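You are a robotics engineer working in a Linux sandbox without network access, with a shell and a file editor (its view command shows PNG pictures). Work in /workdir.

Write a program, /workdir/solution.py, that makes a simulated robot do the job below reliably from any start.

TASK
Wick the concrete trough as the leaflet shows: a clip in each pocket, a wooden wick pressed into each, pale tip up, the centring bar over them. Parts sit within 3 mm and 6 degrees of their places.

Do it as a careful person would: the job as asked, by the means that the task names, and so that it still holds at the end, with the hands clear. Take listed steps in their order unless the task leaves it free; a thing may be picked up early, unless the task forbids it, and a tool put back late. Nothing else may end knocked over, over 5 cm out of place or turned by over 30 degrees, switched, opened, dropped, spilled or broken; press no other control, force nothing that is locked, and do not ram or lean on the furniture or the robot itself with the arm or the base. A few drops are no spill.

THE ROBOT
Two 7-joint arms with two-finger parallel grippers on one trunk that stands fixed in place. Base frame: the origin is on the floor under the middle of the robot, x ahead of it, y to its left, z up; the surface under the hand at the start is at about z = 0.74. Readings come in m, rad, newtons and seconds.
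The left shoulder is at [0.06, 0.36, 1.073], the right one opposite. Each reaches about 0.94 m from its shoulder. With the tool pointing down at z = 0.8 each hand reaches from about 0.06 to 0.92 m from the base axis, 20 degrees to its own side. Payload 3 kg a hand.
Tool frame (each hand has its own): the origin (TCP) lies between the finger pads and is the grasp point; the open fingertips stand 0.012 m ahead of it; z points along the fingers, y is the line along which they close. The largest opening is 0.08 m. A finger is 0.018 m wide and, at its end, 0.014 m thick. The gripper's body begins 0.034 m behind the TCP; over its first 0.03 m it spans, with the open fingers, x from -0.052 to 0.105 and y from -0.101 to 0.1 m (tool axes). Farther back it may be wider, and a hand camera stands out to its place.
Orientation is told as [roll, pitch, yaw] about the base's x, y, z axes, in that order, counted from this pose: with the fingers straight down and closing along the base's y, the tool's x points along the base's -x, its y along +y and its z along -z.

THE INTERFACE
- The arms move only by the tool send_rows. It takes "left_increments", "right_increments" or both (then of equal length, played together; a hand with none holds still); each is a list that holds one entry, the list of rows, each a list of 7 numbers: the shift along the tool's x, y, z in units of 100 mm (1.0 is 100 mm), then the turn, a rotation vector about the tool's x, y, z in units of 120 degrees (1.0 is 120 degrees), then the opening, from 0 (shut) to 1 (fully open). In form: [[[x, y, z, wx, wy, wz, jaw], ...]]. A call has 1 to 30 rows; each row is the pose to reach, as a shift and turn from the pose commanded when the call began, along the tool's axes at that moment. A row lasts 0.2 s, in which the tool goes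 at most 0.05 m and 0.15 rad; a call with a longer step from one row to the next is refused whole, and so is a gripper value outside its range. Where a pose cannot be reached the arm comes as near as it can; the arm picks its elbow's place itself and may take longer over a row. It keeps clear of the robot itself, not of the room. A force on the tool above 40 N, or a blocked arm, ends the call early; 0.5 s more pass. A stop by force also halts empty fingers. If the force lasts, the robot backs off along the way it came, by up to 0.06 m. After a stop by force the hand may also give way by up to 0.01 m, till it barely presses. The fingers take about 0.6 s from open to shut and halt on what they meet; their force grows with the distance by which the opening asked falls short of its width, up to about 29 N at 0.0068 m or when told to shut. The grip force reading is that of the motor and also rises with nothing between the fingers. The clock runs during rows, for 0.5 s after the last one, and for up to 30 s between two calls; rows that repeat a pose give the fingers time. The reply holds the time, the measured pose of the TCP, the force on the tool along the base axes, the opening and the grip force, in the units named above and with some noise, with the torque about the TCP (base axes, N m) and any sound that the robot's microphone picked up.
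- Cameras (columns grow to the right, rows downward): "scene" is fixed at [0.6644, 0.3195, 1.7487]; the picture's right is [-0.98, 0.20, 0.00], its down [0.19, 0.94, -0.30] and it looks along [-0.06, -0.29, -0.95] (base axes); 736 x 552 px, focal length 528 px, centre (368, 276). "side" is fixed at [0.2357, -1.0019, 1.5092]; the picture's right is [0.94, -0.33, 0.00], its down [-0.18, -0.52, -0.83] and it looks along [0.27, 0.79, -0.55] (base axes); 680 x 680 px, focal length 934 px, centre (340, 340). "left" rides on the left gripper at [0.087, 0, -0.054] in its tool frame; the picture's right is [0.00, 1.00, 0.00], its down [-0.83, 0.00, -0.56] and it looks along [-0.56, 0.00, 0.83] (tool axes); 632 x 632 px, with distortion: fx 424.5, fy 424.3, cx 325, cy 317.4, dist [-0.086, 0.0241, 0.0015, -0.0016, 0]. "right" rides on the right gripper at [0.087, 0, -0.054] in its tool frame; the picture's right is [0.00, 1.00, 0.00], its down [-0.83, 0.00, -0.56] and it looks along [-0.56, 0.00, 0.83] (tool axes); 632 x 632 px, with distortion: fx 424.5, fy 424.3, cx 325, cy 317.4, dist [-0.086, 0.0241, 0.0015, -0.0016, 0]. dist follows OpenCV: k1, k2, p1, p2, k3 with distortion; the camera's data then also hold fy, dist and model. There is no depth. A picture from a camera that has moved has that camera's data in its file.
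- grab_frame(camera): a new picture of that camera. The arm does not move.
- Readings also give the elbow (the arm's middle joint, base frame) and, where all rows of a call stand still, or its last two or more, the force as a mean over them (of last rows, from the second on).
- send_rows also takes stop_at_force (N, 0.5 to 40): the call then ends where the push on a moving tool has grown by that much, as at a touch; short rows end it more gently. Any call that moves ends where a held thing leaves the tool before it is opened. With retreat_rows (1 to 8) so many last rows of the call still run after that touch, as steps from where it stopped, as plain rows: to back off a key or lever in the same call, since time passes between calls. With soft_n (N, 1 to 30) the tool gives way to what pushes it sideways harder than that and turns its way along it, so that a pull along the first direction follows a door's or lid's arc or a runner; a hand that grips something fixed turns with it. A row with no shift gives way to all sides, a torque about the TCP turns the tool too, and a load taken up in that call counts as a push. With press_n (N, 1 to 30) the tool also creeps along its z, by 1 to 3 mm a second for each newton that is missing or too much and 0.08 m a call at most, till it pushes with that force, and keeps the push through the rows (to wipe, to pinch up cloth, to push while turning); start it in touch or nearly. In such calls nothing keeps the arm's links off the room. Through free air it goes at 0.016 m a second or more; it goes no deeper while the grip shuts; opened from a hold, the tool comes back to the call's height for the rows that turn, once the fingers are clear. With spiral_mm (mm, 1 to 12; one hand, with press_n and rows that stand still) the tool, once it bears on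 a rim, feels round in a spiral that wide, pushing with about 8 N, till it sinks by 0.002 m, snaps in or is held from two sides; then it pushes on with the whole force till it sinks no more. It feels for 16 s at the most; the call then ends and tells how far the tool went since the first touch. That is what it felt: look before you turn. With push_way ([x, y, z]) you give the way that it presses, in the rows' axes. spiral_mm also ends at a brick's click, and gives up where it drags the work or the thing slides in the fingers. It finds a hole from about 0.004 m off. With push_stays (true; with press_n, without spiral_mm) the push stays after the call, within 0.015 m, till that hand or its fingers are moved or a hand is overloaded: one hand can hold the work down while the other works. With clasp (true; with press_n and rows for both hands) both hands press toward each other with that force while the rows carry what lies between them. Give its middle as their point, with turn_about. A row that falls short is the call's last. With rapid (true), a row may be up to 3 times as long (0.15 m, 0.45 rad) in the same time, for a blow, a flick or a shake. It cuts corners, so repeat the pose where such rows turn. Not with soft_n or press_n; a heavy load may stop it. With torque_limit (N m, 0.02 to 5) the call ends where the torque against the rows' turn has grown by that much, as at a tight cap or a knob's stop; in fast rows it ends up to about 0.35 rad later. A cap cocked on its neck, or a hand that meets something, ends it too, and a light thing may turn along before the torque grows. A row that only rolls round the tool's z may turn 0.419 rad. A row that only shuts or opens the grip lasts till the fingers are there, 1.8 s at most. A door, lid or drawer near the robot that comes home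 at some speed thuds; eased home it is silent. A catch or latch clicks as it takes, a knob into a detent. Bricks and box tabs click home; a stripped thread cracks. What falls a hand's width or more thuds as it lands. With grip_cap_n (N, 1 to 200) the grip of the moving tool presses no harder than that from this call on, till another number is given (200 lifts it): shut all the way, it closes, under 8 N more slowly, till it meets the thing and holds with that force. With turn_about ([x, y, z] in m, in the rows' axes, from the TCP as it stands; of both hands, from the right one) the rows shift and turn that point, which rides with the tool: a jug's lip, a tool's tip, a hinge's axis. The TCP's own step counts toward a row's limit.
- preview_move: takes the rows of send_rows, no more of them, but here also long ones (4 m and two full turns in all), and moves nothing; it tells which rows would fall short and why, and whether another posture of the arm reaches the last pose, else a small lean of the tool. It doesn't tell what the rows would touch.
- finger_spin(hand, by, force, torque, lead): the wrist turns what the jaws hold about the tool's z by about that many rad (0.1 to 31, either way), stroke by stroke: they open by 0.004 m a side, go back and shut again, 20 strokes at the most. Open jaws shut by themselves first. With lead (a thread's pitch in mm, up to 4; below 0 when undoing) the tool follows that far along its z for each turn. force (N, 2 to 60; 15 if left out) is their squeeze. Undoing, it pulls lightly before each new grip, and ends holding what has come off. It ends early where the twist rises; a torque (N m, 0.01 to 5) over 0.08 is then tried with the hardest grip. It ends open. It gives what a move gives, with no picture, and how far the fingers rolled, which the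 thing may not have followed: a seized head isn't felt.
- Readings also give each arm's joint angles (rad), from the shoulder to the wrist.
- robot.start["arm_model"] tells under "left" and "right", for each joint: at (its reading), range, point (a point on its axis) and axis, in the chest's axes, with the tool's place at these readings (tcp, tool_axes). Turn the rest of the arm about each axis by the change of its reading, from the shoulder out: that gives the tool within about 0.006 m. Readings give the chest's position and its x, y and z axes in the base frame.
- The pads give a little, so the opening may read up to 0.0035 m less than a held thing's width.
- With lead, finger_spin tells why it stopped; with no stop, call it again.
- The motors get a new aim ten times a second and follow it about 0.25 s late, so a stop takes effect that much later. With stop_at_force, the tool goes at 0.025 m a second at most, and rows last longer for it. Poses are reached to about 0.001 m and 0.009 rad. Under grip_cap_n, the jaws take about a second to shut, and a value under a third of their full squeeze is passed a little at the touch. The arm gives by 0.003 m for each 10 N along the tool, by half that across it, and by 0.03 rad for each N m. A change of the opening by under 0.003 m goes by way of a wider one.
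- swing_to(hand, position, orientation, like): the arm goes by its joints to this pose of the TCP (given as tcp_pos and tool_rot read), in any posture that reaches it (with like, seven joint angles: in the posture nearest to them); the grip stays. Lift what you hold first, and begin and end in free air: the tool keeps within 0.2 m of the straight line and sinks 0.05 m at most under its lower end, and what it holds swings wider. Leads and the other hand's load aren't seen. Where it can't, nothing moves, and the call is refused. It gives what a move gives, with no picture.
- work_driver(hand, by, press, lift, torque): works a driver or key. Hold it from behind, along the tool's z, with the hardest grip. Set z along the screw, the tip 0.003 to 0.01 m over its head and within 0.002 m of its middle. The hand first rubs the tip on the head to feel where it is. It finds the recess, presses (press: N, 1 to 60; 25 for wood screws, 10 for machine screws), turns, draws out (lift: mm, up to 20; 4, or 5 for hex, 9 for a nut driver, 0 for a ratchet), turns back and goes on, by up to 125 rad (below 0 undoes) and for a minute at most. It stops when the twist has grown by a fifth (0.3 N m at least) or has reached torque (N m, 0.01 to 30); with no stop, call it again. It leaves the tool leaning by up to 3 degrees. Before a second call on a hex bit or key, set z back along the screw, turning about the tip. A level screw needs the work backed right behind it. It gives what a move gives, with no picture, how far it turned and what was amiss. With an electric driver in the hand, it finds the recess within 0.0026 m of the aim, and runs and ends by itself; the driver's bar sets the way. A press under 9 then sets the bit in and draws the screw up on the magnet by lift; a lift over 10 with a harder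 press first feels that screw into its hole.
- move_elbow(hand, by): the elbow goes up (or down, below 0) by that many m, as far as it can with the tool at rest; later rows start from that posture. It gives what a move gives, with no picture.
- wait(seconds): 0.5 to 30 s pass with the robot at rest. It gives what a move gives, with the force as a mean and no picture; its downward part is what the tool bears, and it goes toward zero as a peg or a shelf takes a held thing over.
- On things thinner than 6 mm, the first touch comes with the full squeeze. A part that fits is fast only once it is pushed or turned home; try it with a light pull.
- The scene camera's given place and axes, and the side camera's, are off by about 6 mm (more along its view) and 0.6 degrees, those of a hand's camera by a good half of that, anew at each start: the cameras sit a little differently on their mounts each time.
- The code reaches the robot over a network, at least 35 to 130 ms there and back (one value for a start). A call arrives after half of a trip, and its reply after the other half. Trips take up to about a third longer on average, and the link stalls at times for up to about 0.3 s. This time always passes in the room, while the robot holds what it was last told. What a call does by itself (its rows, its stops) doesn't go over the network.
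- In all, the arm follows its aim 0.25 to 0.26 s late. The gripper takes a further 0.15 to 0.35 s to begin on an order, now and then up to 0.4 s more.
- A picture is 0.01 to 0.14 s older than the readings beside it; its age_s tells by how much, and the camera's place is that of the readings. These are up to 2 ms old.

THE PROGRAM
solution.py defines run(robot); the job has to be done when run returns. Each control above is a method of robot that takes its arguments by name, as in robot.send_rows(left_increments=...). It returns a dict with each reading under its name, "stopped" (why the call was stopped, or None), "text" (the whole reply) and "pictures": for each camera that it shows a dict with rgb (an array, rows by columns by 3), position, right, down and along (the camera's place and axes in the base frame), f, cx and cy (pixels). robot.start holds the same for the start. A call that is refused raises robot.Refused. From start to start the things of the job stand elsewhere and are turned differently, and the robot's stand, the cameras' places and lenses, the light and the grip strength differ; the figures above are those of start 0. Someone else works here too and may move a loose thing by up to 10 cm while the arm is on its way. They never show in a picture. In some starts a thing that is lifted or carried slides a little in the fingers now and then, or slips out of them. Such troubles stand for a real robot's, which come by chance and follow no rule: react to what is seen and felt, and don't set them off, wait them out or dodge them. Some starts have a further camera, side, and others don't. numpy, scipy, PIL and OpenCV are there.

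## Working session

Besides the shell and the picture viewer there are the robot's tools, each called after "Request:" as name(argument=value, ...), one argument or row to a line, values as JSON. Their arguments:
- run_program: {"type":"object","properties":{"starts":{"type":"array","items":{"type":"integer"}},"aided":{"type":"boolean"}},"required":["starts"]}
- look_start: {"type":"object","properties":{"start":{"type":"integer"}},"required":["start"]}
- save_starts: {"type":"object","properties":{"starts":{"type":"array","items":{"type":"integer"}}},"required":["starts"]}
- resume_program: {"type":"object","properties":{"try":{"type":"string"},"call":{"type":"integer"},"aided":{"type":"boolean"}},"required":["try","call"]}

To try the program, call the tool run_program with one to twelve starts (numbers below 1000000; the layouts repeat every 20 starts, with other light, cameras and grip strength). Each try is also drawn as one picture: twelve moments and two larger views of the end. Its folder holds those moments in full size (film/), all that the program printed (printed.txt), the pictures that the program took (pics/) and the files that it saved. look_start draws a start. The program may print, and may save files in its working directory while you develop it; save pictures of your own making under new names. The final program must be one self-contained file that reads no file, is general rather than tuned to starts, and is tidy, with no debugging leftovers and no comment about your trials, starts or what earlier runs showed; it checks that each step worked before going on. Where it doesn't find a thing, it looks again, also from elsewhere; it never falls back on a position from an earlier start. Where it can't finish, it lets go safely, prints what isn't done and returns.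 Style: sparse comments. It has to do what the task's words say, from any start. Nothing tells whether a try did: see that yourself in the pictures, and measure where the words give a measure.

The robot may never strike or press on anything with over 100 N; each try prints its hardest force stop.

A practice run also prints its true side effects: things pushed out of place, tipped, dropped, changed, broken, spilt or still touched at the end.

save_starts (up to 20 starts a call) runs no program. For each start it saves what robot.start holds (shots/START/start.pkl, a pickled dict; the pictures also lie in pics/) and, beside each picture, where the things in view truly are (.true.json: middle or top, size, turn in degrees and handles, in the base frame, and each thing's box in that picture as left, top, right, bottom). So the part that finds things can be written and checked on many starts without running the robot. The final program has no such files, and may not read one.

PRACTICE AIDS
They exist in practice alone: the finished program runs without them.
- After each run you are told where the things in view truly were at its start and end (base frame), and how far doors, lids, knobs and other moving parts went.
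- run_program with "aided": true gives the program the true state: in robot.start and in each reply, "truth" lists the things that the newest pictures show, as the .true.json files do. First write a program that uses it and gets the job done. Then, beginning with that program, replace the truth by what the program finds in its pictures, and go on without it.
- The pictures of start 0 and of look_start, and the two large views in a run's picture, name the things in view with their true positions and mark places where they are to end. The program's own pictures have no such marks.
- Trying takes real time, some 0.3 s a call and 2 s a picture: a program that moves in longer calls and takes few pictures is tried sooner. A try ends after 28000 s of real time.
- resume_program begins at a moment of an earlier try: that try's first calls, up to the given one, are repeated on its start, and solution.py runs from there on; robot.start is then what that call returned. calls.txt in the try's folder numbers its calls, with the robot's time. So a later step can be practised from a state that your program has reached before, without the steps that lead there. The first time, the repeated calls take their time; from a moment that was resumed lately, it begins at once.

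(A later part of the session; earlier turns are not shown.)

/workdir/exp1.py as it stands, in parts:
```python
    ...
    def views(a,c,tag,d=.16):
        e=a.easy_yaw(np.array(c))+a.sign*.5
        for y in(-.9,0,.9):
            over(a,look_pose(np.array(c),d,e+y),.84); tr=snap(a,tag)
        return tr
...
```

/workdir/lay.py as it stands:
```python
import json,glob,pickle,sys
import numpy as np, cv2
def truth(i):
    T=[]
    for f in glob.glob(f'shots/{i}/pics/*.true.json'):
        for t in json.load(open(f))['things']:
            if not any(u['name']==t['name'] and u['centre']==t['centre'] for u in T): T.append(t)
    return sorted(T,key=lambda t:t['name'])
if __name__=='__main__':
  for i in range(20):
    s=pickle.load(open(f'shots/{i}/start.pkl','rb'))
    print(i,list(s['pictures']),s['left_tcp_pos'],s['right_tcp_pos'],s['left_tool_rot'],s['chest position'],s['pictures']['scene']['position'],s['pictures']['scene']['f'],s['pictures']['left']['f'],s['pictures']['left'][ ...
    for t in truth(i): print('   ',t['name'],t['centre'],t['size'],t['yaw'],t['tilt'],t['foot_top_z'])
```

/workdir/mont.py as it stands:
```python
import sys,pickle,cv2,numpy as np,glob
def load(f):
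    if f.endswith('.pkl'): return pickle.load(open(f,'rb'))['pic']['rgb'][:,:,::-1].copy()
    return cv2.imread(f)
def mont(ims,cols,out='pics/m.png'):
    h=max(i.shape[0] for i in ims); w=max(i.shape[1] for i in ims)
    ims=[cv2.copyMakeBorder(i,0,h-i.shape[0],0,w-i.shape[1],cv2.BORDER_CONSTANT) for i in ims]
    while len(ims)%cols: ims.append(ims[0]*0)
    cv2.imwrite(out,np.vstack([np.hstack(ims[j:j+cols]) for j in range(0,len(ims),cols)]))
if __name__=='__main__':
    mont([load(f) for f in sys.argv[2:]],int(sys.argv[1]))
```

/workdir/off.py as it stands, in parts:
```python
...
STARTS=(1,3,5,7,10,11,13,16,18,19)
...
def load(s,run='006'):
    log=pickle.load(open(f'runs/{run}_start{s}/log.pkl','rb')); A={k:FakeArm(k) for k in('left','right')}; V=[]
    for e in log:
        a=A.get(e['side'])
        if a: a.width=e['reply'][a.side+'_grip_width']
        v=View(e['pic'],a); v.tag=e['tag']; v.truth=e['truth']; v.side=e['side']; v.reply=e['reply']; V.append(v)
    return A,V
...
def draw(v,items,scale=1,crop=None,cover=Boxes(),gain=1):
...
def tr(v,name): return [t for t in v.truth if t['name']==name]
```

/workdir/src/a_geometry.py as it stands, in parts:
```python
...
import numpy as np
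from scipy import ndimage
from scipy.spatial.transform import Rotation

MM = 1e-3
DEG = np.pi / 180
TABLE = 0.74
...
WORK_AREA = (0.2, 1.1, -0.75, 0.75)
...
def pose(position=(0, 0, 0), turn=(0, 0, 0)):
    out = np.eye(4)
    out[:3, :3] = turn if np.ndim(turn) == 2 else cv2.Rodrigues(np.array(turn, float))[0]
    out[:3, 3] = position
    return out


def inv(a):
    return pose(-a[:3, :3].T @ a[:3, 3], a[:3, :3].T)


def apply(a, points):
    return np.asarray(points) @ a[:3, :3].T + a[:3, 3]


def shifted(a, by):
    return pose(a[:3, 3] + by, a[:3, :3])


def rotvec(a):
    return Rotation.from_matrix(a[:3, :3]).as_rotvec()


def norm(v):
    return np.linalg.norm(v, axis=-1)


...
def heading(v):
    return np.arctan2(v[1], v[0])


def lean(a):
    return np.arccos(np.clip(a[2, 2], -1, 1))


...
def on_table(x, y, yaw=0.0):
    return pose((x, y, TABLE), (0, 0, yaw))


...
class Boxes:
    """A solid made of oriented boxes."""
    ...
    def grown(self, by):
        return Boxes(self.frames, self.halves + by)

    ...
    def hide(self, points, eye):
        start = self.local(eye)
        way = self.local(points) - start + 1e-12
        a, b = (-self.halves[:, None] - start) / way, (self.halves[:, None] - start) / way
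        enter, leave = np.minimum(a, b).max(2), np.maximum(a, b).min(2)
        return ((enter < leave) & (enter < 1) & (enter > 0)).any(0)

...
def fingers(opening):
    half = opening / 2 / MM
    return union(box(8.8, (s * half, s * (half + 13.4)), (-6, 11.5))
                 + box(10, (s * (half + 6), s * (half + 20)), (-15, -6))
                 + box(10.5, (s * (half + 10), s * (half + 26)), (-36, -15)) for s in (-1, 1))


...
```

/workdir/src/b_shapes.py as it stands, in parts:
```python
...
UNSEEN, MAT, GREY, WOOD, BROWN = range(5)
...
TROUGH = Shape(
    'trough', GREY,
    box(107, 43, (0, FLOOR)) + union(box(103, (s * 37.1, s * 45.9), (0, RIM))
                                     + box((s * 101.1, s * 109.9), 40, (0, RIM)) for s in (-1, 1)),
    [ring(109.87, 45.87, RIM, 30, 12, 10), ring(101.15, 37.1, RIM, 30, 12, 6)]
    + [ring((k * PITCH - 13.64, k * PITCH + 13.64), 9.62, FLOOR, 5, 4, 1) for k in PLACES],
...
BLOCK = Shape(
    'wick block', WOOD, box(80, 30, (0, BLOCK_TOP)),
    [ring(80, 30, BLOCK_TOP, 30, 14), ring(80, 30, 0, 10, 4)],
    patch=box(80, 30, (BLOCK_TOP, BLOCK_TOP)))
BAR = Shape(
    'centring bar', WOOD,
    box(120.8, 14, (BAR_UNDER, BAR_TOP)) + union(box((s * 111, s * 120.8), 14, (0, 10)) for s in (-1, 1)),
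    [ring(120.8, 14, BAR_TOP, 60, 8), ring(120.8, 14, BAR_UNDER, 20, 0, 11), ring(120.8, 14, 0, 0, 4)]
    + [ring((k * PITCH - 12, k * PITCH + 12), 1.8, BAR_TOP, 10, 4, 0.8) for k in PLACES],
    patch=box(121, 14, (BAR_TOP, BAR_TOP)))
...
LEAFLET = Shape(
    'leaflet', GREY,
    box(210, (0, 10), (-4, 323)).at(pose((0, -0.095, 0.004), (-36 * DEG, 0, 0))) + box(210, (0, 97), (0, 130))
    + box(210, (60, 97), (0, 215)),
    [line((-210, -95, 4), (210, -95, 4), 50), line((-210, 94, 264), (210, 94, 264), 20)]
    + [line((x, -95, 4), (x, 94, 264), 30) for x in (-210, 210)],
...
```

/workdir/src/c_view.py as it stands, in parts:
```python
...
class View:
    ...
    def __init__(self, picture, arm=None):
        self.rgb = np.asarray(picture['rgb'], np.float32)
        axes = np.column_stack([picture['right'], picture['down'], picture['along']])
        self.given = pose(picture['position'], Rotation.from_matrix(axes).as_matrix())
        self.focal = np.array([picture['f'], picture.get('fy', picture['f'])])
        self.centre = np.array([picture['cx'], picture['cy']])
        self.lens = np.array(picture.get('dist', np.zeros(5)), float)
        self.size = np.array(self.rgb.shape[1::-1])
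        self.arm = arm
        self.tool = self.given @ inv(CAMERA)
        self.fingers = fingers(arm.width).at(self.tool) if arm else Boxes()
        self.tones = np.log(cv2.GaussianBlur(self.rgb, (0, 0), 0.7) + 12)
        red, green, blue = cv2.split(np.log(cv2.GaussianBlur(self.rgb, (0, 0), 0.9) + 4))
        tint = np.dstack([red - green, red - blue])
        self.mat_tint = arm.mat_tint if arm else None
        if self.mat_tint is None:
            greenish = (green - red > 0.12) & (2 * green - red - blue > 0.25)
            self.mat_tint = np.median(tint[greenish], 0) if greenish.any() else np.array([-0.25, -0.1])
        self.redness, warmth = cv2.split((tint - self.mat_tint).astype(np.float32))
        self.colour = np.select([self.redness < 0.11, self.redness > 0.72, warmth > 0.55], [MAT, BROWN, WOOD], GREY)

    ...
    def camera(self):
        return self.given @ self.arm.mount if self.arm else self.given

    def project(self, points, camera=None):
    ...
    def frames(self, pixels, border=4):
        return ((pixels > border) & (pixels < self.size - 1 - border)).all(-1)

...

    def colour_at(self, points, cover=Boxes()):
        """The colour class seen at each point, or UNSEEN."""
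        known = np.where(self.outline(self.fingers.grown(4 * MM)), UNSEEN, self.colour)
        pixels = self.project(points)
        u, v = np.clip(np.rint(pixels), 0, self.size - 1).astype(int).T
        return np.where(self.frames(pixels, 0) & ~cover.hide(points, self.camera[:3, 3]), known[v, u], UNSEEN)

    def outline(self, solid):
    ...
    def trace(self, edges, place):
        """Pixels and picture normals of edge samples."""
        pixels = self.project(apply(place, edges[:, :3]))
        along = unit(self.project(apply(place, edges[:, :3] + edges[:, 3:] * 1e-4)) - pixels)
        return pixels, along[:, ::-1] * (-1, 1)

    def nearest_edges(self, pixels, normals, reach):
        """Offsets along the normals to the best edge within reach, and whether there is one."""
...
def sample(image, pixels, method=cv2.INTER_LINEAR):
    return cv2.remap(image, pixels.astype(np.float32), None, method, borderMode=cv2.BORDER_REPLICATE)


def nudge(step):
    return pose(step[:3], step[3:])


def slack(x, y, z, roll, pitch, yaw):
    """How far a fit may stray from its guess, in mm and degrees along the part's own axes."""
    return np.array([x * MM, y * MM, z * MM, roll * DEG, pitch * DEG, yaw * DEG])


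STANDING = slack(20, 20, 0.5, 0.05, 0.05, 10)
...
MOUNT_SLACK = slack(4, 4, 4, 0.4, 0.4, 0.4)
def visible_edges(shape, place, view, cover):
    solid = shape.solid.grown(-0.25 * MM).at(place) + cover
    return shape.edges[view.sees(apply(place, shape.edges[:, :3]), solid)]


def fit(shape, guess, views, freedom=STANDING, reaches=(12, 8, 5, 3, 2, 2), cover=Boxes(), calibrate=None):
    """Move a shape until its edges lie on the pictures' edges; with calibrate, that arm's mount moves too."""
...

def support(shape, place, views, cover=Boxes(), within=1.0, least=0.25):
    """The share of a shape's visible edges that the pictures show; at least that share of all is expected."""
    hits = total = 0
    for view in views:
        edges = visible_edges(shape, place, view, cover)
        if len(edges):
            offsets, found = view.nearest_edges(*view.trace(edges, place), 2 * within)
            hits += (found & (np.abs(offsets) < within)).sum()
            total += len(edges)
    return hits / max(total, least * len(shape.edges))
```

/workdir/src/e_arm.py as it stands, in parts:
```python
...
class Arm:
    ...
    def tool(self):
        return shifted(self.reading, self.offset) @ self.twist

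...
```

View /workdir/pics/m.png

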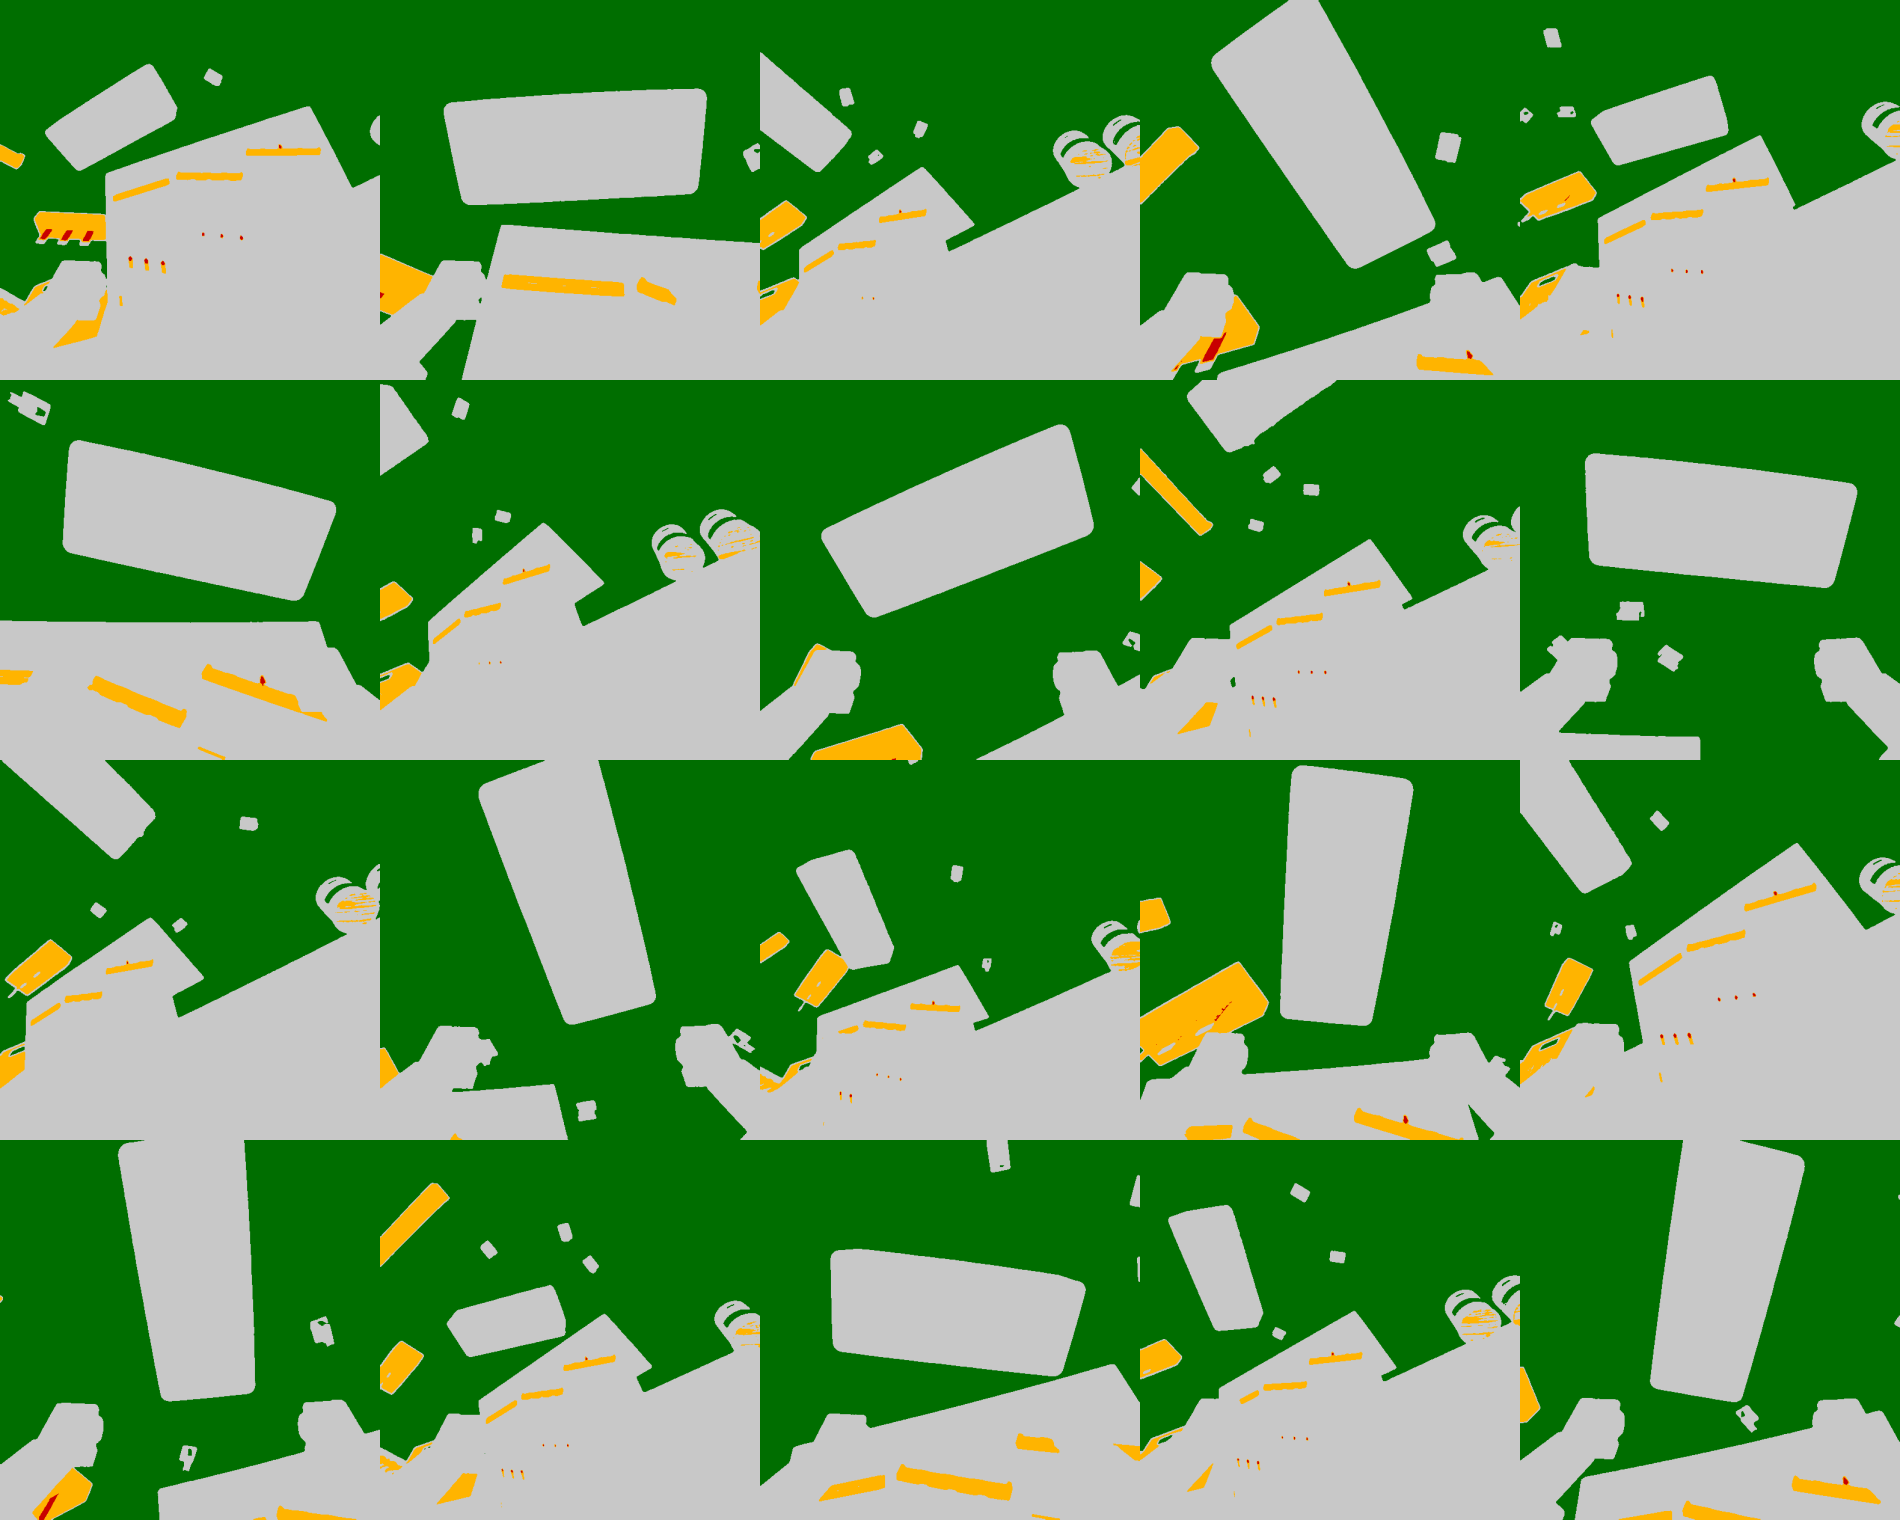

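```bash
cd /workdir && python - <<'EOF'
s=open('src/c_view.py').read()
s=s.replace("warmth > 0.55]","warmth > 0.45]")
s=s.replace('''    def colour_at(self, points, cover=Boxes()):
        """The colour class seen at each point, or UNSEEN."""
        known = np.where(self.outline(self.fingers.grown(4 * MM)), UNSEEN, self.colour)
        pixels = self.project(points)
        u, v = np.clip(np.rint(pixels), 0, self.size - 1).astype(int).T
        return np.where(self.frames(pixels, 0) & ~cover.hide(points, self.camera[:3, 3]), known[v, u], UNSEEN)
''','''    def colours(self, cover=Boxes()):
        return np.where(self.outline(self.fingers.grown(4 * MM) + cover), UNSEEN, self.colour)

    def colour_at(self, points, cover=Boxes()):
        pixels = self.project(points)
        index = np.clip(np.rint(pixels), 0, self.size - 1).astype(int)
        return np.where(self.frames(pixels, 0), self.colours(cover)[index[..., 1], index[..., 0]], UNSEEN)

    def scale_at(self, point):
        return self.focal[0] / max(apply(inv(self.camera), point)[2], 0.05)

    def grain(self, blur):
        """Edge strength and direction at each pixel, as a vector at twice the angle of the edge's normal."""
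        down, right = np.gradient(self.tones, axis=(0, 1))
        field = np.dstack([(right ** 2 - down ** 2).sum(2), (2 * right * down).sum(2)])
        return cv2.GaussianBlur(field / (norm(field)[..., None] + 0.006), (0, 0), max(blur, 0.5))
''')
open('src/c_view.py','w').write(s)
EOF
cat > src/d_find.py <<'EOF'
# ---------------------------------------------------------------- finding things

CELL = 0.004


def grid(z, cell=CELL):
    x, y = np.meshgrid(np.arange(*WORK_AREA[:2], cell), np.arange(*WORK_AREA[2:], cell), indexing='ij')
    return np.dstack([x, y, np.full_like(x, z)])


def rough_places(shape, views, cover, count=4):
    """Places where the shape's patch of colour stands out from the mat in a plan made from all views."""
    points = grid(TABLE + shape.patch.frames[0, 2, 3])
    seen = np.array([view.colour_at(points, cover) for view in views])
    bare = (seen == MAT).any(0).astype(np.float32)
    alike = (seen == shape.colour).any(0) * (1 - bare)
    inner_merit = np.where((seen == UNSEEN).all(0), np.float32(0.5), alike)
    half = shape.patch.halves[0, :2]
    size = int(norm(half + 0.016) / CELL)
    offsets = np.moveaxis(np.mgrid[-size:size + 1, -size:size + 1], 0, 2) * CELL
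    yaws = np.arange(-180, 0, 3) * DEG
    merits = []
    for yaw in yaws:
        beyond = (np.abs(offsets @ on_table(0, 0, yaw)[:2, :2]) - half).max(2)
        inside, around = beyond < 0, (beyond > 0.003) & (beyond < 0.016)
        merits.append(cv2.filter2D(inner_merit, -1, inside / inside.sum())
                      + 0.7 * cv2.filter2D(bare, -1, around / around.sum()))
    best, yaw = np.max(merits, 0), yaws[np.argmax(merits, 0)]
    for _ in range(count):
        peak = np.unravel_index(best.argmax(), best.shape)
        yield on_table(*points[peak][:2], yaw[peak]) @ pose(-shape.patch.frames[0, :3, 3] * (1, 1, 0))
        best[norm(points - points[peak]) < 0.05] = 0


def scan(shape, guesses, views, span, step, cover=Boxes(), count=1):
    """Slide each guess about on the level and keep those whose edges lie best on the pictures'."""
    steps = np.arange(-span, span + step / 2, step)
    shifts = np.array(list(product(steps, steps, [0])))
    merit = np.zeros((len(guesses), len(shifts)))
    for view in views:
        grain = view.grain(0.45 * step * view.scale_at(guesses[0][:3, 3]))
        for row, guess in zip(merit, guesses):
            edges = visible_edges(shape, guess, view, cover)
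            if len(edges):
                u, v = view.trace(edges, guess)[1].T
                found = sample(grain, view.project(apply(guess, edges[:, :3]) + shifts[:, None]))
                row += (found[..., 0] @ (u * u - v * v) + found[..., 1] @ (2 * u * v)) / len(edges) ** 0.7
    return [shifted(guesses[i], shifts[merit[i].argmax()]) for i in np.argsort(-merit.max(1))[:count]]


def find_large(shape, views, cover=Boxes()):
    for rough in rough_places(shape, views, cover):
        turned = [rough @ pose(turn=(0, 0, yaw * DEG)) for yaw in np.arange(-6, 7, 1.5)]
        view = max(views, key=lambda v: len(visible_edges(shape, rough, v, cover)) * v.scale_at(rough[:3, 3]) ** 0.3)
        place = fit(shape, scan(shape, turned, [view], 0.021, 0.003, cover)[0], [view], reaches=(8, 5, 3, 2), cover=cover)
        if support(shape, place, [view], cover, 1.5, least=0.6) > 0.55:
            return place
    return None


EOF
cat > t1.py <<'EOF'
from off import *
import lay
NM={'trough':'concrete trough','wick block':'wick block','centring bar':'centring bar','leaflet':'leaflet'}
def err(p,t): return np.r_[(p[:2,3]-t['centre'][:2])*1e3,((heading(p[:3,0])/DEG-t['yaw']+90)%180-90)]
for s in STARTS:
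    A,V=load(s); S=[v for v in V if v.tag=='survey']; T=lay.truth(s)
    for sh in(LEAFLET,TROUGH,BLOCK,BAR):
        t=[t for t in T if t['name']==NM[sh.name]][0]
        t0=time.time(); r=next(rough_places(sh,S,Boxes())); t1=time.time(); p=find_large(sh,S)
        print(s,sh.name,'%.2f %.2f'%(t1-t0,time.time()-t1),err(r,t),None if p is None else (err(p,t),np.array([support(sh,p,[v],within=1.5,least=.6) for v in S])))
EOF
python t1.py
```

```text
Traceback (most recent call last):
  File "/workdir/t1.py", line 8, in <module>
    t=[t for t in T if t['name']==NM[sh.name]][0]
      ~~~~~~~~~~~~~~~~~~~~~~~~~~~~~~~~~~~~~~~~^^^
IndexError: list index out of range
```

```bash
cd /workdir && sed -i "s/t=\[t for t in T if t\['name'\]==NM\[sh.name\]\]\[0\]/t=([t for t in T+[u for v in V for u in v.truth] if t['name']==NM[sh.name]]+[dict(centre=[0,0],yaw=0)])[0]/" t1.py && python t1.py
```

```text
1 leaflet 0.98 1.04 [0.58 0.62 0.  ] (array([-2.38, -0.94,  0.55]), array([0.7 , 0.63, 0.52, 0.46, 0.38, 0.13]))
1 trough 1.13 1.23 [0. 2. 0.] (array([ 0.16,  0.9 , -0.25]), array([0.87, 1.  , 0.44, 0.27, 0.61, 0.  ]))
1 wick block 0.93 0.97 [ 4. -1. -2.] (array([0.1 , 3.71, 0.24]), array([0.92, 0.87, 0.51, 0.21, 0.04, 0.18]))
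1 centring bar 1.14 1.23 [-2. -1.  2.] (array([-3.83, -4.27, -0.42]), array([0.24, 0.04, 0.18, 0.98, 0.84, 0.66]))
3 leaflet 0.97 1.04 [ 8. -1. -1.] (array([2.91, 4.31, 0.2 ]), array([0.59, 0.25, 0.28, 0.9 , 0.62, 0.79]))
3 trough 1.10 1.21 [-1. -3. -1.] (array([ 4.68, -2.75,  0.04]), array([0.76, 0.72, 0.2 , 1.  , 0.38, 0.25]))
3 wick block 0.89 0.97 [-1.  1.  2.] (array([4.42, 1.61, 0.52]), array([0.42, 0.11, 0.  , 0.59, 0.99, 0.93]))
3 centring bar 1.10 1.21 [ 6. -3.  0.] (array([ 4.49, -1.44, -0.43]), array([0.11, 0.  , 0.27, 0.93, 0.21, 1.  ]))
5 leaflet 1.08 1.23 [5.9  1.28 1.  ] (array([-2.98,  0.56, -0.68]), array([0.65, 0.72, 0.7 , 0.38, 0.35, 0.27]))
5 trough 1.23 1.32 [-6.  4. -1.] (array([-2.21,  2.84, -0.71]), array([0.88, 1.  , 0.98, 0.22, 0.54, 0.  ]))
5 wick block 0.97 1.02 [ 1. -1.  0.] (array([ 1.43, -5.23, -0.17]), array([0.48, 0.24, 0.06, 1.  , 0.17, 0.64]))
5 centring bar 1.19 1.40 [ 33. -21.  -2.] (array([12.03, -9.65, -0.46]), array([0.17, 0.  , 0.01, 0.77, 0.09, 0.29]))
7 leaflet 0.90 1.10 [ 7.61 -3.58  0.  ] (array([ 1.  ,  2.22, -0.03]), array([0.79, 0.48, 0.62, 0.67, 0.6 , 0.68]))
7 trough 1.22 1.15 [3. 5. 0.] (array([1.51, 2.03, 0.25]), array([1.  , 0.17, 0.95, 0.46, 0.  , 0.3 ]))
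7 wick block 0.82 0.99 [ 1. -1.  1.] (array([ 3.55, -0.99,  0.48]), array([0.26, 0.59, 0.  , 0.95, 1.  , 0.93]))
7 centring bar 1.20 1.20 [ 3. -4. -2.] (array([ 1.88, -2.69, -0.19]), array([0.  , 0.  , 0.07, 0.86, 0.23, 0.99]))
10 leaflet 1.12 1.21 [ 1.9  -4.28  1.  ] (array([-3.84, -2.19, -0.68]), array([0.91, 0.65, 0.76, 0.87, 0.43, 0.79]))
10 trough 1.15 1.29 [-10.   0.   4.] (array([-4.64, -0.22, -0.07]), array([1.  , 0.58, 0.94, 0.  , 0.  , 0.  ]))
10 wick block 0.80 1.13 [-1. -3.  0.] (array([ 0.32, -3.1 ,  0.3 ]), array([0.3 , 0.04, 0.  , 0.66, 1.  , 0.82]))
10 centring bar 1.05 1.31 [-6. -2.  0.] (array([-1.6 , -3.39,  0.  ]), array([0.31, 0.14, 0.52, 0.92, 0.48, 0.21]))
11 leaflet 0.98 1.07 [ 5. -2.  0.] (array([-2.39,  2.17,  0.14]), array([0.74, 0.29, 0.14, 0.65, 0.6 , 0.6 ]))
11 trough 1.19 1.34 [ 1.  3. -1.] (array([-1.74,  0.99, -0.3 ]), array([1.  , 0.51, 0.58, 0.  , 0.  , 0.  ]))
11 wick block 0.98 1.06 [-1.  0. -1.] (array([-1.09,  0.4 ,  0.44]), array([0.76, 0.35, 0.  , 0.9 , 0.99, 0.9 ]))
11 centring bar 1.19 1.33 [-4.  1.  1.] (array([-1.04, -0.05,  0.19]), array([0.73, 0.  , 0.05, 1.  , 0.52, 0.99]))
13 leaflet 1.04 1.12 [14.13 -1.11  0.  ] (array([ 5.86,  2.51, -0.14]), array([0.73, 0.17, 0.64, 0.88, 0.63, 0.19]))
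13 trough 1.20 1.40 [ 4. -2.  0.] (array([ 4.74, -1.43, -0.9 ]), array([0.69, 1.  , 0.49, 0.98, 0.76, 0.21]))
13 wick block 0.97 1.11 [ 5. -4. -2.] (array([ 5.24, -0.04, -0.39]), array([0.96, 0.6 , 0.23, 0.7 , 1.  , 0.26]))
13 centring bar 1.21 1.28 [ 2. -4.  1.] (array([ 3.64, -0.84, -0.56]), array([0.53, 0.41, 0.  , 0.86, 1.  , 0.48]))
16 leaflet 0.99 1.24 [5.9  5.72 1.  ] (array([-2.86,  5.25,  0.64]), array([0.8 , 0.62, 0.18, 0.4 , 0.37, 0.45]))
16 trough 1.20 1.31 [-2. -1.  2.] (array([-3.15, -0.14,  0.98]), array([1.  , 0.55, 0.55, 0.17, 0.  , 0.01]))
16 wick block 0.95 1.04 [-2.  6.  2.] (array([ 0.11,  5.99, -0.15]), array([0.75, 0.7 , 0.07, 0.66, 0.98, 0.9 ]))
16 centring bar 1.20 1.34 [-1.  8.  1.] (array([ 3.74,  4.81, -0.02]), array([0.27, 0.  , 0.36, 0.96, 0.56, 0.43]))
18 leaflet 1.06 1.13 [21.61 -1.58  1.  ] (array([11.45, -5.12,  0.85]), array([0.67, 0.61, 0.27, 0.29, 0.07, 0.65]))
18 trough 1.17 1.31 [ 2. 10. -2.] (array([10.34, -0.98,  0.34]), array([0.68, 0.99, 0.53, 0.37, 0.33, 0.46]))
18 wick block 0.97 1.11 [-3. -3. -3.] (array([-3.12, -3.37,  0.22]), array([0.17, 0.24, 0.  , 0.76, 1.  , 0.97]))
18 centring bar 1.20 1.33 [ 4.  6. -3.] (array([9.91, 4.73, 0.22]), array([0.96, 0.28, 0.44, 0.37, 0.22, 0.59]))
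19 leaflet 1.00 0.95 [-2.  2.  0.] (array([-4.35,  0.61, -0.27]), array([0.08, 0.56, 0.21, 0.38, 0.6 , 0.18]))
19 trough 1.00 0.98 [-5.  6.  1.] (array([-0.17,  7.03,  0.26]), array([0.27, 1.  , 0.28, 0.26, 0.13, 0.02]))
19 wick block 0.80 1.07 [-4. -2.  2.] (array([-0.88, -0.82,  0.07]), array([0.23, 0.16, 0.  , 0.49, 0.99, 0.25]))
19 centring bar 1.21 1.27 [-3. -2. -1.] (array([-2.4 ,  0.53, -0.58]), array([0.  , 0.  , 0.  , 0.97, 0.01, 0.28]))
```

```bash
cd /workdir && python - <<'EOF'
s=open('src/c_view.py').read()
i=s.index('def support(')
s=s[:i]+'''def support(shape, place, views, cover=Boxes(), within=1.0, least=0.1):
    """The share of visible edges that the pictures show, lengthwise or crosswise, whichever is less."""
    hits, total = np.zeros(2), np.zeros(2)
    for view in views:
        edges = visible_edges(shape, place, view, cover)
        if len(edges):
            offsets, found = view.nearest_edges(*view.trace(edges, place), 2 * within)
            hits += np.bincount(edges[:, 3] > 0.5, found & (np.abs(offsets) < within), 2)
            total += np.bincount(edges[:, 3] > 0.5, None, 2)
    return (hits / np.maximum(total, least * np.bincount(shape.edges[:, 3] > 0.5))).min()


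def calibrate_mount(arm, shape, views, places):
    """Find the camera's mount that brings the places seen from several sides together; return that place."""
    points = shape.edges[::8, :3]
    seen = [view.project(apply(place, points)) for view, place in zip(views, places)]
    spread = np.r_[STANDING, MOUNT_SLACK]

    def misses(x):
        place, mount = places[0] @ nudge((x * spread)[:6]), nudge((x * spread)[6:])
        return np.r_[x, np.ravel([v.project(apply(place, points), v.given @ mount) for v in views] - np.array(seen))]

    best = least_squares(misses, np.zeros(12)).x * spread
    arm.mount = nudge(best[6:])
    return fit(shape, places[0] @ nudge(best[:6]), views, reaches=(6, 4, 3, 2, 2), calibrate=arm)


'''
open('src/c_view.py','w').write(s)
s=open('src/a_geometry.py').read()
s=s.replace("from scipy import ndimage\n","from scipy import ndimage\nfrom scipy.optimize import least_squares\n")
open('src/a_geometry.py','w').write(s)
EOF
cat > t2.py <<'EOF'
from off import *
def err(p,t): return np.r_[(p[:2,3]-t['centre'][:2])*1e3,(p[2,3]-TABLE)*1e3,((heading(p[:3,0])/DEG-t['yaw']+90)%180-90),lean(p)/DEG]
M={}
for s in STARTS:
    A,V=load(s); S=[v for v in V if v.tag=='survey']; p0=find_large(TROUGH,S)
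    for side in('right','left'):
        C=[v for v in V if v.tag=='calib' and v.side==side]; t0=time.time(); P=[]
        for v in C:
            g=scan(TROUGH,[p0@pose(turn=(0,0,y*DEG)) for y in(-1.5,0,1.5)],[v],.018,.003)[0]
            P.append(fit(TROUGH,g,[v],slack(20,20,6,.5,.5,5),reaches=(8,5,3,2)))
        sp=np.array([support(TROUGH,p,[v]) for p,v in zip(P,C)])
        P0=P[0]; 
        p=calibrate_mount(A[side],TROUGH,C,P)
        m=A[side].mount; M[s,side]=(m,p)
        print(s,side,'%.1f'%(time.time()-t0),sp,np.array([support(TROUGH,p,[v],within=.5) for v in C]),err(p,tr(C[-1],'concrete trough')[0]),np.r_[m[:3,3]*1e3,rotvec(m)*1e3])
pickle.dump(M,open('mounts.pkl','wb'))
EOF
python t2.py
```

```text
1 right 0.5 [0.99 1.   1.   0.99 1.  ] [0.76 0.79 0.65 0.74 0.87] [ 0.    0.38 -0.31 -0.26  0.18] [ 2.79  1.96  5.33 -1.38  5.6  -4.07]
1 left 0.4 [1.   1.   1.   1.   0.99] [0.98 0.78 0.82 0.85 0.94] [ 0.23  0.46 -0.48 -0.35  0.06] [-0.7   0.68 -3.97 -2.21  1.92  2.36]
3 right 0.6 [0.85 1.   0.96 1.   1.  ] [0.76 0.86 0.71 0.63 0.8 ] [ 0.48 -0.29 -0.01  0.19  0.07] [-0.55 -2.34 -3.91  2.2   3.94 -1.62]
3 left 0.5 [0.99 1.   0.97 1.   1.  ] [0.75 0.89 0.64 0.7  0.81] [0.74 0.13 0.65 0.09 0.14] [ 1.56 -1.08  3.16 -0.86  0.53 -2.04]
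5 right 0.5 [0.92 1.   0.99 0.96 1.  ] [0.81 0.74 0.82 0.98 0.97] [-0.95  0.7  -0.86 -0.47  0.09] [ 5.1  -3.63 -1.68 -2.3  -0.76 -2.71]
5 left 0.5 [1.   0.94 1.   0.99 0.99] [0.92 0.68 0.79 0.81 0.74] [-1.03  1.26 -1.08 -0.71  0.14] [ 1.49 -0.38  3.25 -0.92 -4.43 -1.49]
7 right 0.6 [0.99 1.   1.   0.99 0.95] [0.81 0.75 0.68 0.66 0.8 ] [-0.7   0.2  -0.65  0.37  0.22] [ 0.79 -2.37 -3.13 -0.78  4.87 -1.32]
7 left 0.7 [1.   0.99 0.95 1.   0.98] [0.92 0.68 0.68 0.66 0.82] [-1.1  -0.04 -1.06 -0.11  0.25] [ 0.18 -1.61  1.53  4.22 -6.82  4.44]
10 right 0.6 [0.93 1.   0.98 0.93 0.99] [0.62 0.69 0.57 0.65 0.8 ] [-0.58  0.02 -0.34  0.29  0.3 ] [-0.44 -0.92 -1.46 -3.71  4.44 -0.24]
10 left 0.6 [1.   0.99 1.   1.   0.87] [0.99 0.85 0.85 0.87 0.8 ] [-0.9   0.57 -0.05 -0.04  0.21] [-0.46  5.2   3.1   6.1   2.5  -0.24]
11 right 0.5 [1.   1.   0.97 0.49 1.  ] [0.6  0.52 0.38 0.12 0.08] [-0.31 -0.5  -9.8  -0.52  0.1 ] [  0.51 -10.92   7.58 -16.37  -1.69  -1.5 ]
11 left 0.5 [0.88 1.   0.96 1.   1.  ] [0.78 0.54 0.78 0.93 0.72] [-1.55 -0.04 -0.39 -0.3   0.26] [-1.92  0.88  0.64  3.55  2.31  1.46]
13 right 0.5 [1.   1.   0.99 0.99 1.  ] [0.82 0.74 0.78 0.66 0.6 ] [-0.02 -0.01 -0.95 -0.46  0.08] [-0.23 -1.82  2.9   3.98  8.13 -0.84]
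13 left 0.4 [1.   1.   0.97 1.   1.  ] [0.89 0.76 0.63 0.79 0.89] [-0.16  0.46 -0.56 -0.61  0.12] [-1.76 -3.82 -4.79  3.16  2.01 -3.09]
16 right 0.6 [1.   1.   0.98 1.   1.  ] [1.   0.94 0.9  0.89 0.8 ] [-0.87 -0.72 -0.58  0.39  0.2 ] [-4.45 -2.57 -4.56  1.43 -2.52 -3.28]
16 left 0.5 [1.   1.   1.   1.   0.35] [0.99 0.93 0.75 0.56 0.8 ] [-1.01 -1.31 -1.57  1.27  0.44] [-2.96  1.6   3.26  1.13  6.62 -2.09]
18 right 0.6 [1.   0.9  0.98 0.97 1.  ] [0.94 0.75 0.62 0.81 0.83] [-0.04  0.42  0.04 -0.24  0.24] [-1.23  1.6   2.92 -3.62  5.12  3.04]
18 left 0.6 [1.   1.   1.   0.99 1.  ] [0.95 0.6  0.62 0.86 0.68] [-0.37  0.52 -1.14 -0.33  0.42] [-1.4  -3.96 -4.43  8.27 -7.19  8.97]
19 right 0.4 [1.   1.   0.26 0.97 1.  ] [0.75 0.64 0.64 0.54 0.64] [ 0.1   0.26 -1.44  0.39  0.22] [ 0.48  1.17 -4.88 -5.66  1.56 -2.49]
19 left 0.4 [1.   1.   0.97 1.   1.  ] [0.97 0.96 0.57 0.91 0.97] [ 0.18  0.98 -0.48  0.28  0.2 ] [-1.11  1.9  -1.18 -4.09 -2.55 -3.39]
```

```bash
cd /workdir && cat > t3.py <<'EOF'
from off import *
M=pickle.load(open('mounts.pkl','rb')); ims=[]
for s,side,k in((11,'right',3),(16,'left',4),(19,'right',2),(10,'right',2),(18,'left',1)):
    A,V=load(s); S=[v for v in V if v.tag=='survey']; p0=find_large(TROUGH,S)
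    C=[v for v in V if v.tag=='calib' and v.side==side]; v=C[k]
    g=scan(TROUGH,[p0@pose(turn=(0,0,y*DEG)) for y in(-1.5,0,1.5)],[v],.018,.003)[0]
    p=fit(TROUGH,g,[v],slack(20,20,6,.5,.5,5),reaches=(8,5,3,2))
    if len(ims)<3: ims.append(draw(v,[(TROUGH,g),(TROUGH,p)]))
    A[side].mount,p=M[s,side]
    for v in C:
        e=visible_edges(TROUGH,p,v,Boxes()); o,f=v.nearest_edges(*v.trace(e,p),2)
        q=fit(TROUGH,p,[v],slack(20,20,6,.01,.01,5),reaches=(3,2,2)); o2,f2=v.nearest_edges(*v.trace(e,q),2)
        print(s,side,'rms %.2f -> %.2f'%(np.median(abs(o[f]))*1.48,np.median(abs(o2[f2]))*1.48),(q[:3,3]-p[:3,3])*1e3,rotvec(inv(p)@q)*1e3,(v.tool[:3,3]-v.reply[side+'_tcp_pos'])*1e3,tr(v,'concrete trough')[0]['centre'])
mont(ims,3)
EOF
python t3.py
```

```text
11 right rms 0.55 -> 0.29 [-0.4  -0.62  1.27] [-0.01 -0.    2.37] [-0.29  0.07 -0.36] [0.487, 0.211, 0.763]
11 right rms 0.59 -> 0.30 [-0.02 -0.43  0.55] [-0.01 -0.   -2.52] [-0.69  0.39 -0.11] [0.487, 0.211, 0.763]
11 right rms 0.87 -> 0.78 [ 0.37  0.39 -0.14] [-0.04 -0.01  1.75] [-0.62  0.44 -0.08] [0.487, 0.211, 0.763]
11 right rms 0.56 -> 0.82 [ 0.26 -0.39 -3.31] [0.  0.  3.3] [-0.65  0.29 -0.02] [0.487, 0.211, 0.763]
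11 right rms 0.54 -> 0.54 [-0.27 -0.09 -0.57] [ 0.    0.01 -0.77] [-0.48  0.1  -0.13] [0.487, 0.211, 0.763]
16 left rms 0.20 -> 0.18 [-0.14  0.09  0.39] [ 0.   -0.   -0.29] [ 0.15 -1.35  0.29] [0.494, 0.131, 0.763]
16 left rms 0.19 -> 0.16 [-0.1   0.05  0.1 ] [ 0.01 -0.   -0.05] [-0.04 -1.25  0.14] [0.494, 0.131, 0.763]
16 left rms 0.28 -> 0.24 [ 0.1  -0.03  0.06] [ 0.   -0.   -0.84] [ 0.04 -1.12  0.09] [0.494, 0.131, 0.763]
16 left rms 0.38 -> 0.22 [-0.24  0.15  0.07] [ 0.01 -0.01  0.26] [ 0.07 -0.66  0.01] [0.494, 0.131, 0.763]
16 left rms 0.32 -> 0.30 [ 0.09 -0.08  0.02] [-0.   -0.01  0.91] [ 0.05 -0.9  -0.21] [0.494, 0.131, 0.763]
19 right rms 0.30 -> 0.32 [-0.26 -0.01  0.38] [0.  0.  0.2] [0.06 0.83 0.05] [0.609, 0.072, 0.763]
19 right rms 0.37 -> 0.35 [ 0.18 -0.07 -0.01] [ 0.01 -0.   -0.24] [ 0.12  1.   -0.22] [0.609, 0.072, 0.763]
19 right rms 0.51 -> 0.45 [-0.1   0.07  0.07] [ 0.03 -0.    1.32] [-0.05  1.12  0.17] [0.609, 0.072, 0.763]
19 right rms 0.48 -> 0.50 [-0.1  -0.18 -0.17] [ 0.    0.   -0.56] [ 0.31  0.38 -0.55] [0.609, 0.072, 0.763]
19 right rms 0.39 -> 0.38 [ 0.21 -0.08 -0.07] [ 0.   -0.   -0.47] [ 0.13  0.69 -0.18] [0.609, 0.072, 0.763]
10 right rms 0.44 -> 0.45 [-0.04 -0.25  0.2 ] [ 0.   -0.   -0.94] [-0.25  0.2  -0.34] [0.518, 0.286, 0.763]
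10 right rms 0.47 -> 0.45 [-0.04 -0.02 -0.06] [0.   0.   1.69] [-0.79  0.23 -0.15] [0.518, 0.286, 0.763]
10 right rms 0.36 -> 0.42 [ 0.03  0.28 -0.07] [ 0.    0.   -0.08] [-0.56  0.2   0.06] [0.518, 0.286, 0.763]
10 right rms 0.50 -> 0.47 [ 0.04  0.07 -0.09] [-0.   -0.   -0.98] [-0.38  0.02 -0.21] [0.518, 0.286, 0.763]
10 right rms 0.45 -> 0.48 [-0.01  0.03  0.03] [-0.01  0.   -0.32] [-0.42 -0.06  0.29] [0.518, 0.286, 0.763]
18 left rms 0.34 -> 0.32 [ 0.09 -0.07 -0.11] [-0.01  0.    0.17] [-0.82 -0.17 -0.38] [0.726, 0.08, 0.763]
18 left rms 0.39 -> 0.42 [ 0.12  0.19 -0.02] [-0.   -0.   -0.42] [-0.57  0.07 -0.19] [0.726, 0.08, 0.763]
18 left rms 0.50 -> 0.40 [-0.   -0.13 -0.13] [-0.01 -0.    0.17] [-1.03 -0.28  0.21] [0.726, 0.08, 0.763]
18 left rms 0.45 -> 0.38 [-0.05 -0.03  0.22] [-0.01 -0.   -0.2 ] [-0.37 -0.06  0.25] [0.726, 0.08, 0.763]
18 left rms 0.42 -> 0.43 [-0.06  0.09  0.25] [-0.01  0.    0.25] [-0.62  0.2   0.42] [0.726, 0.08, 0.763]
```

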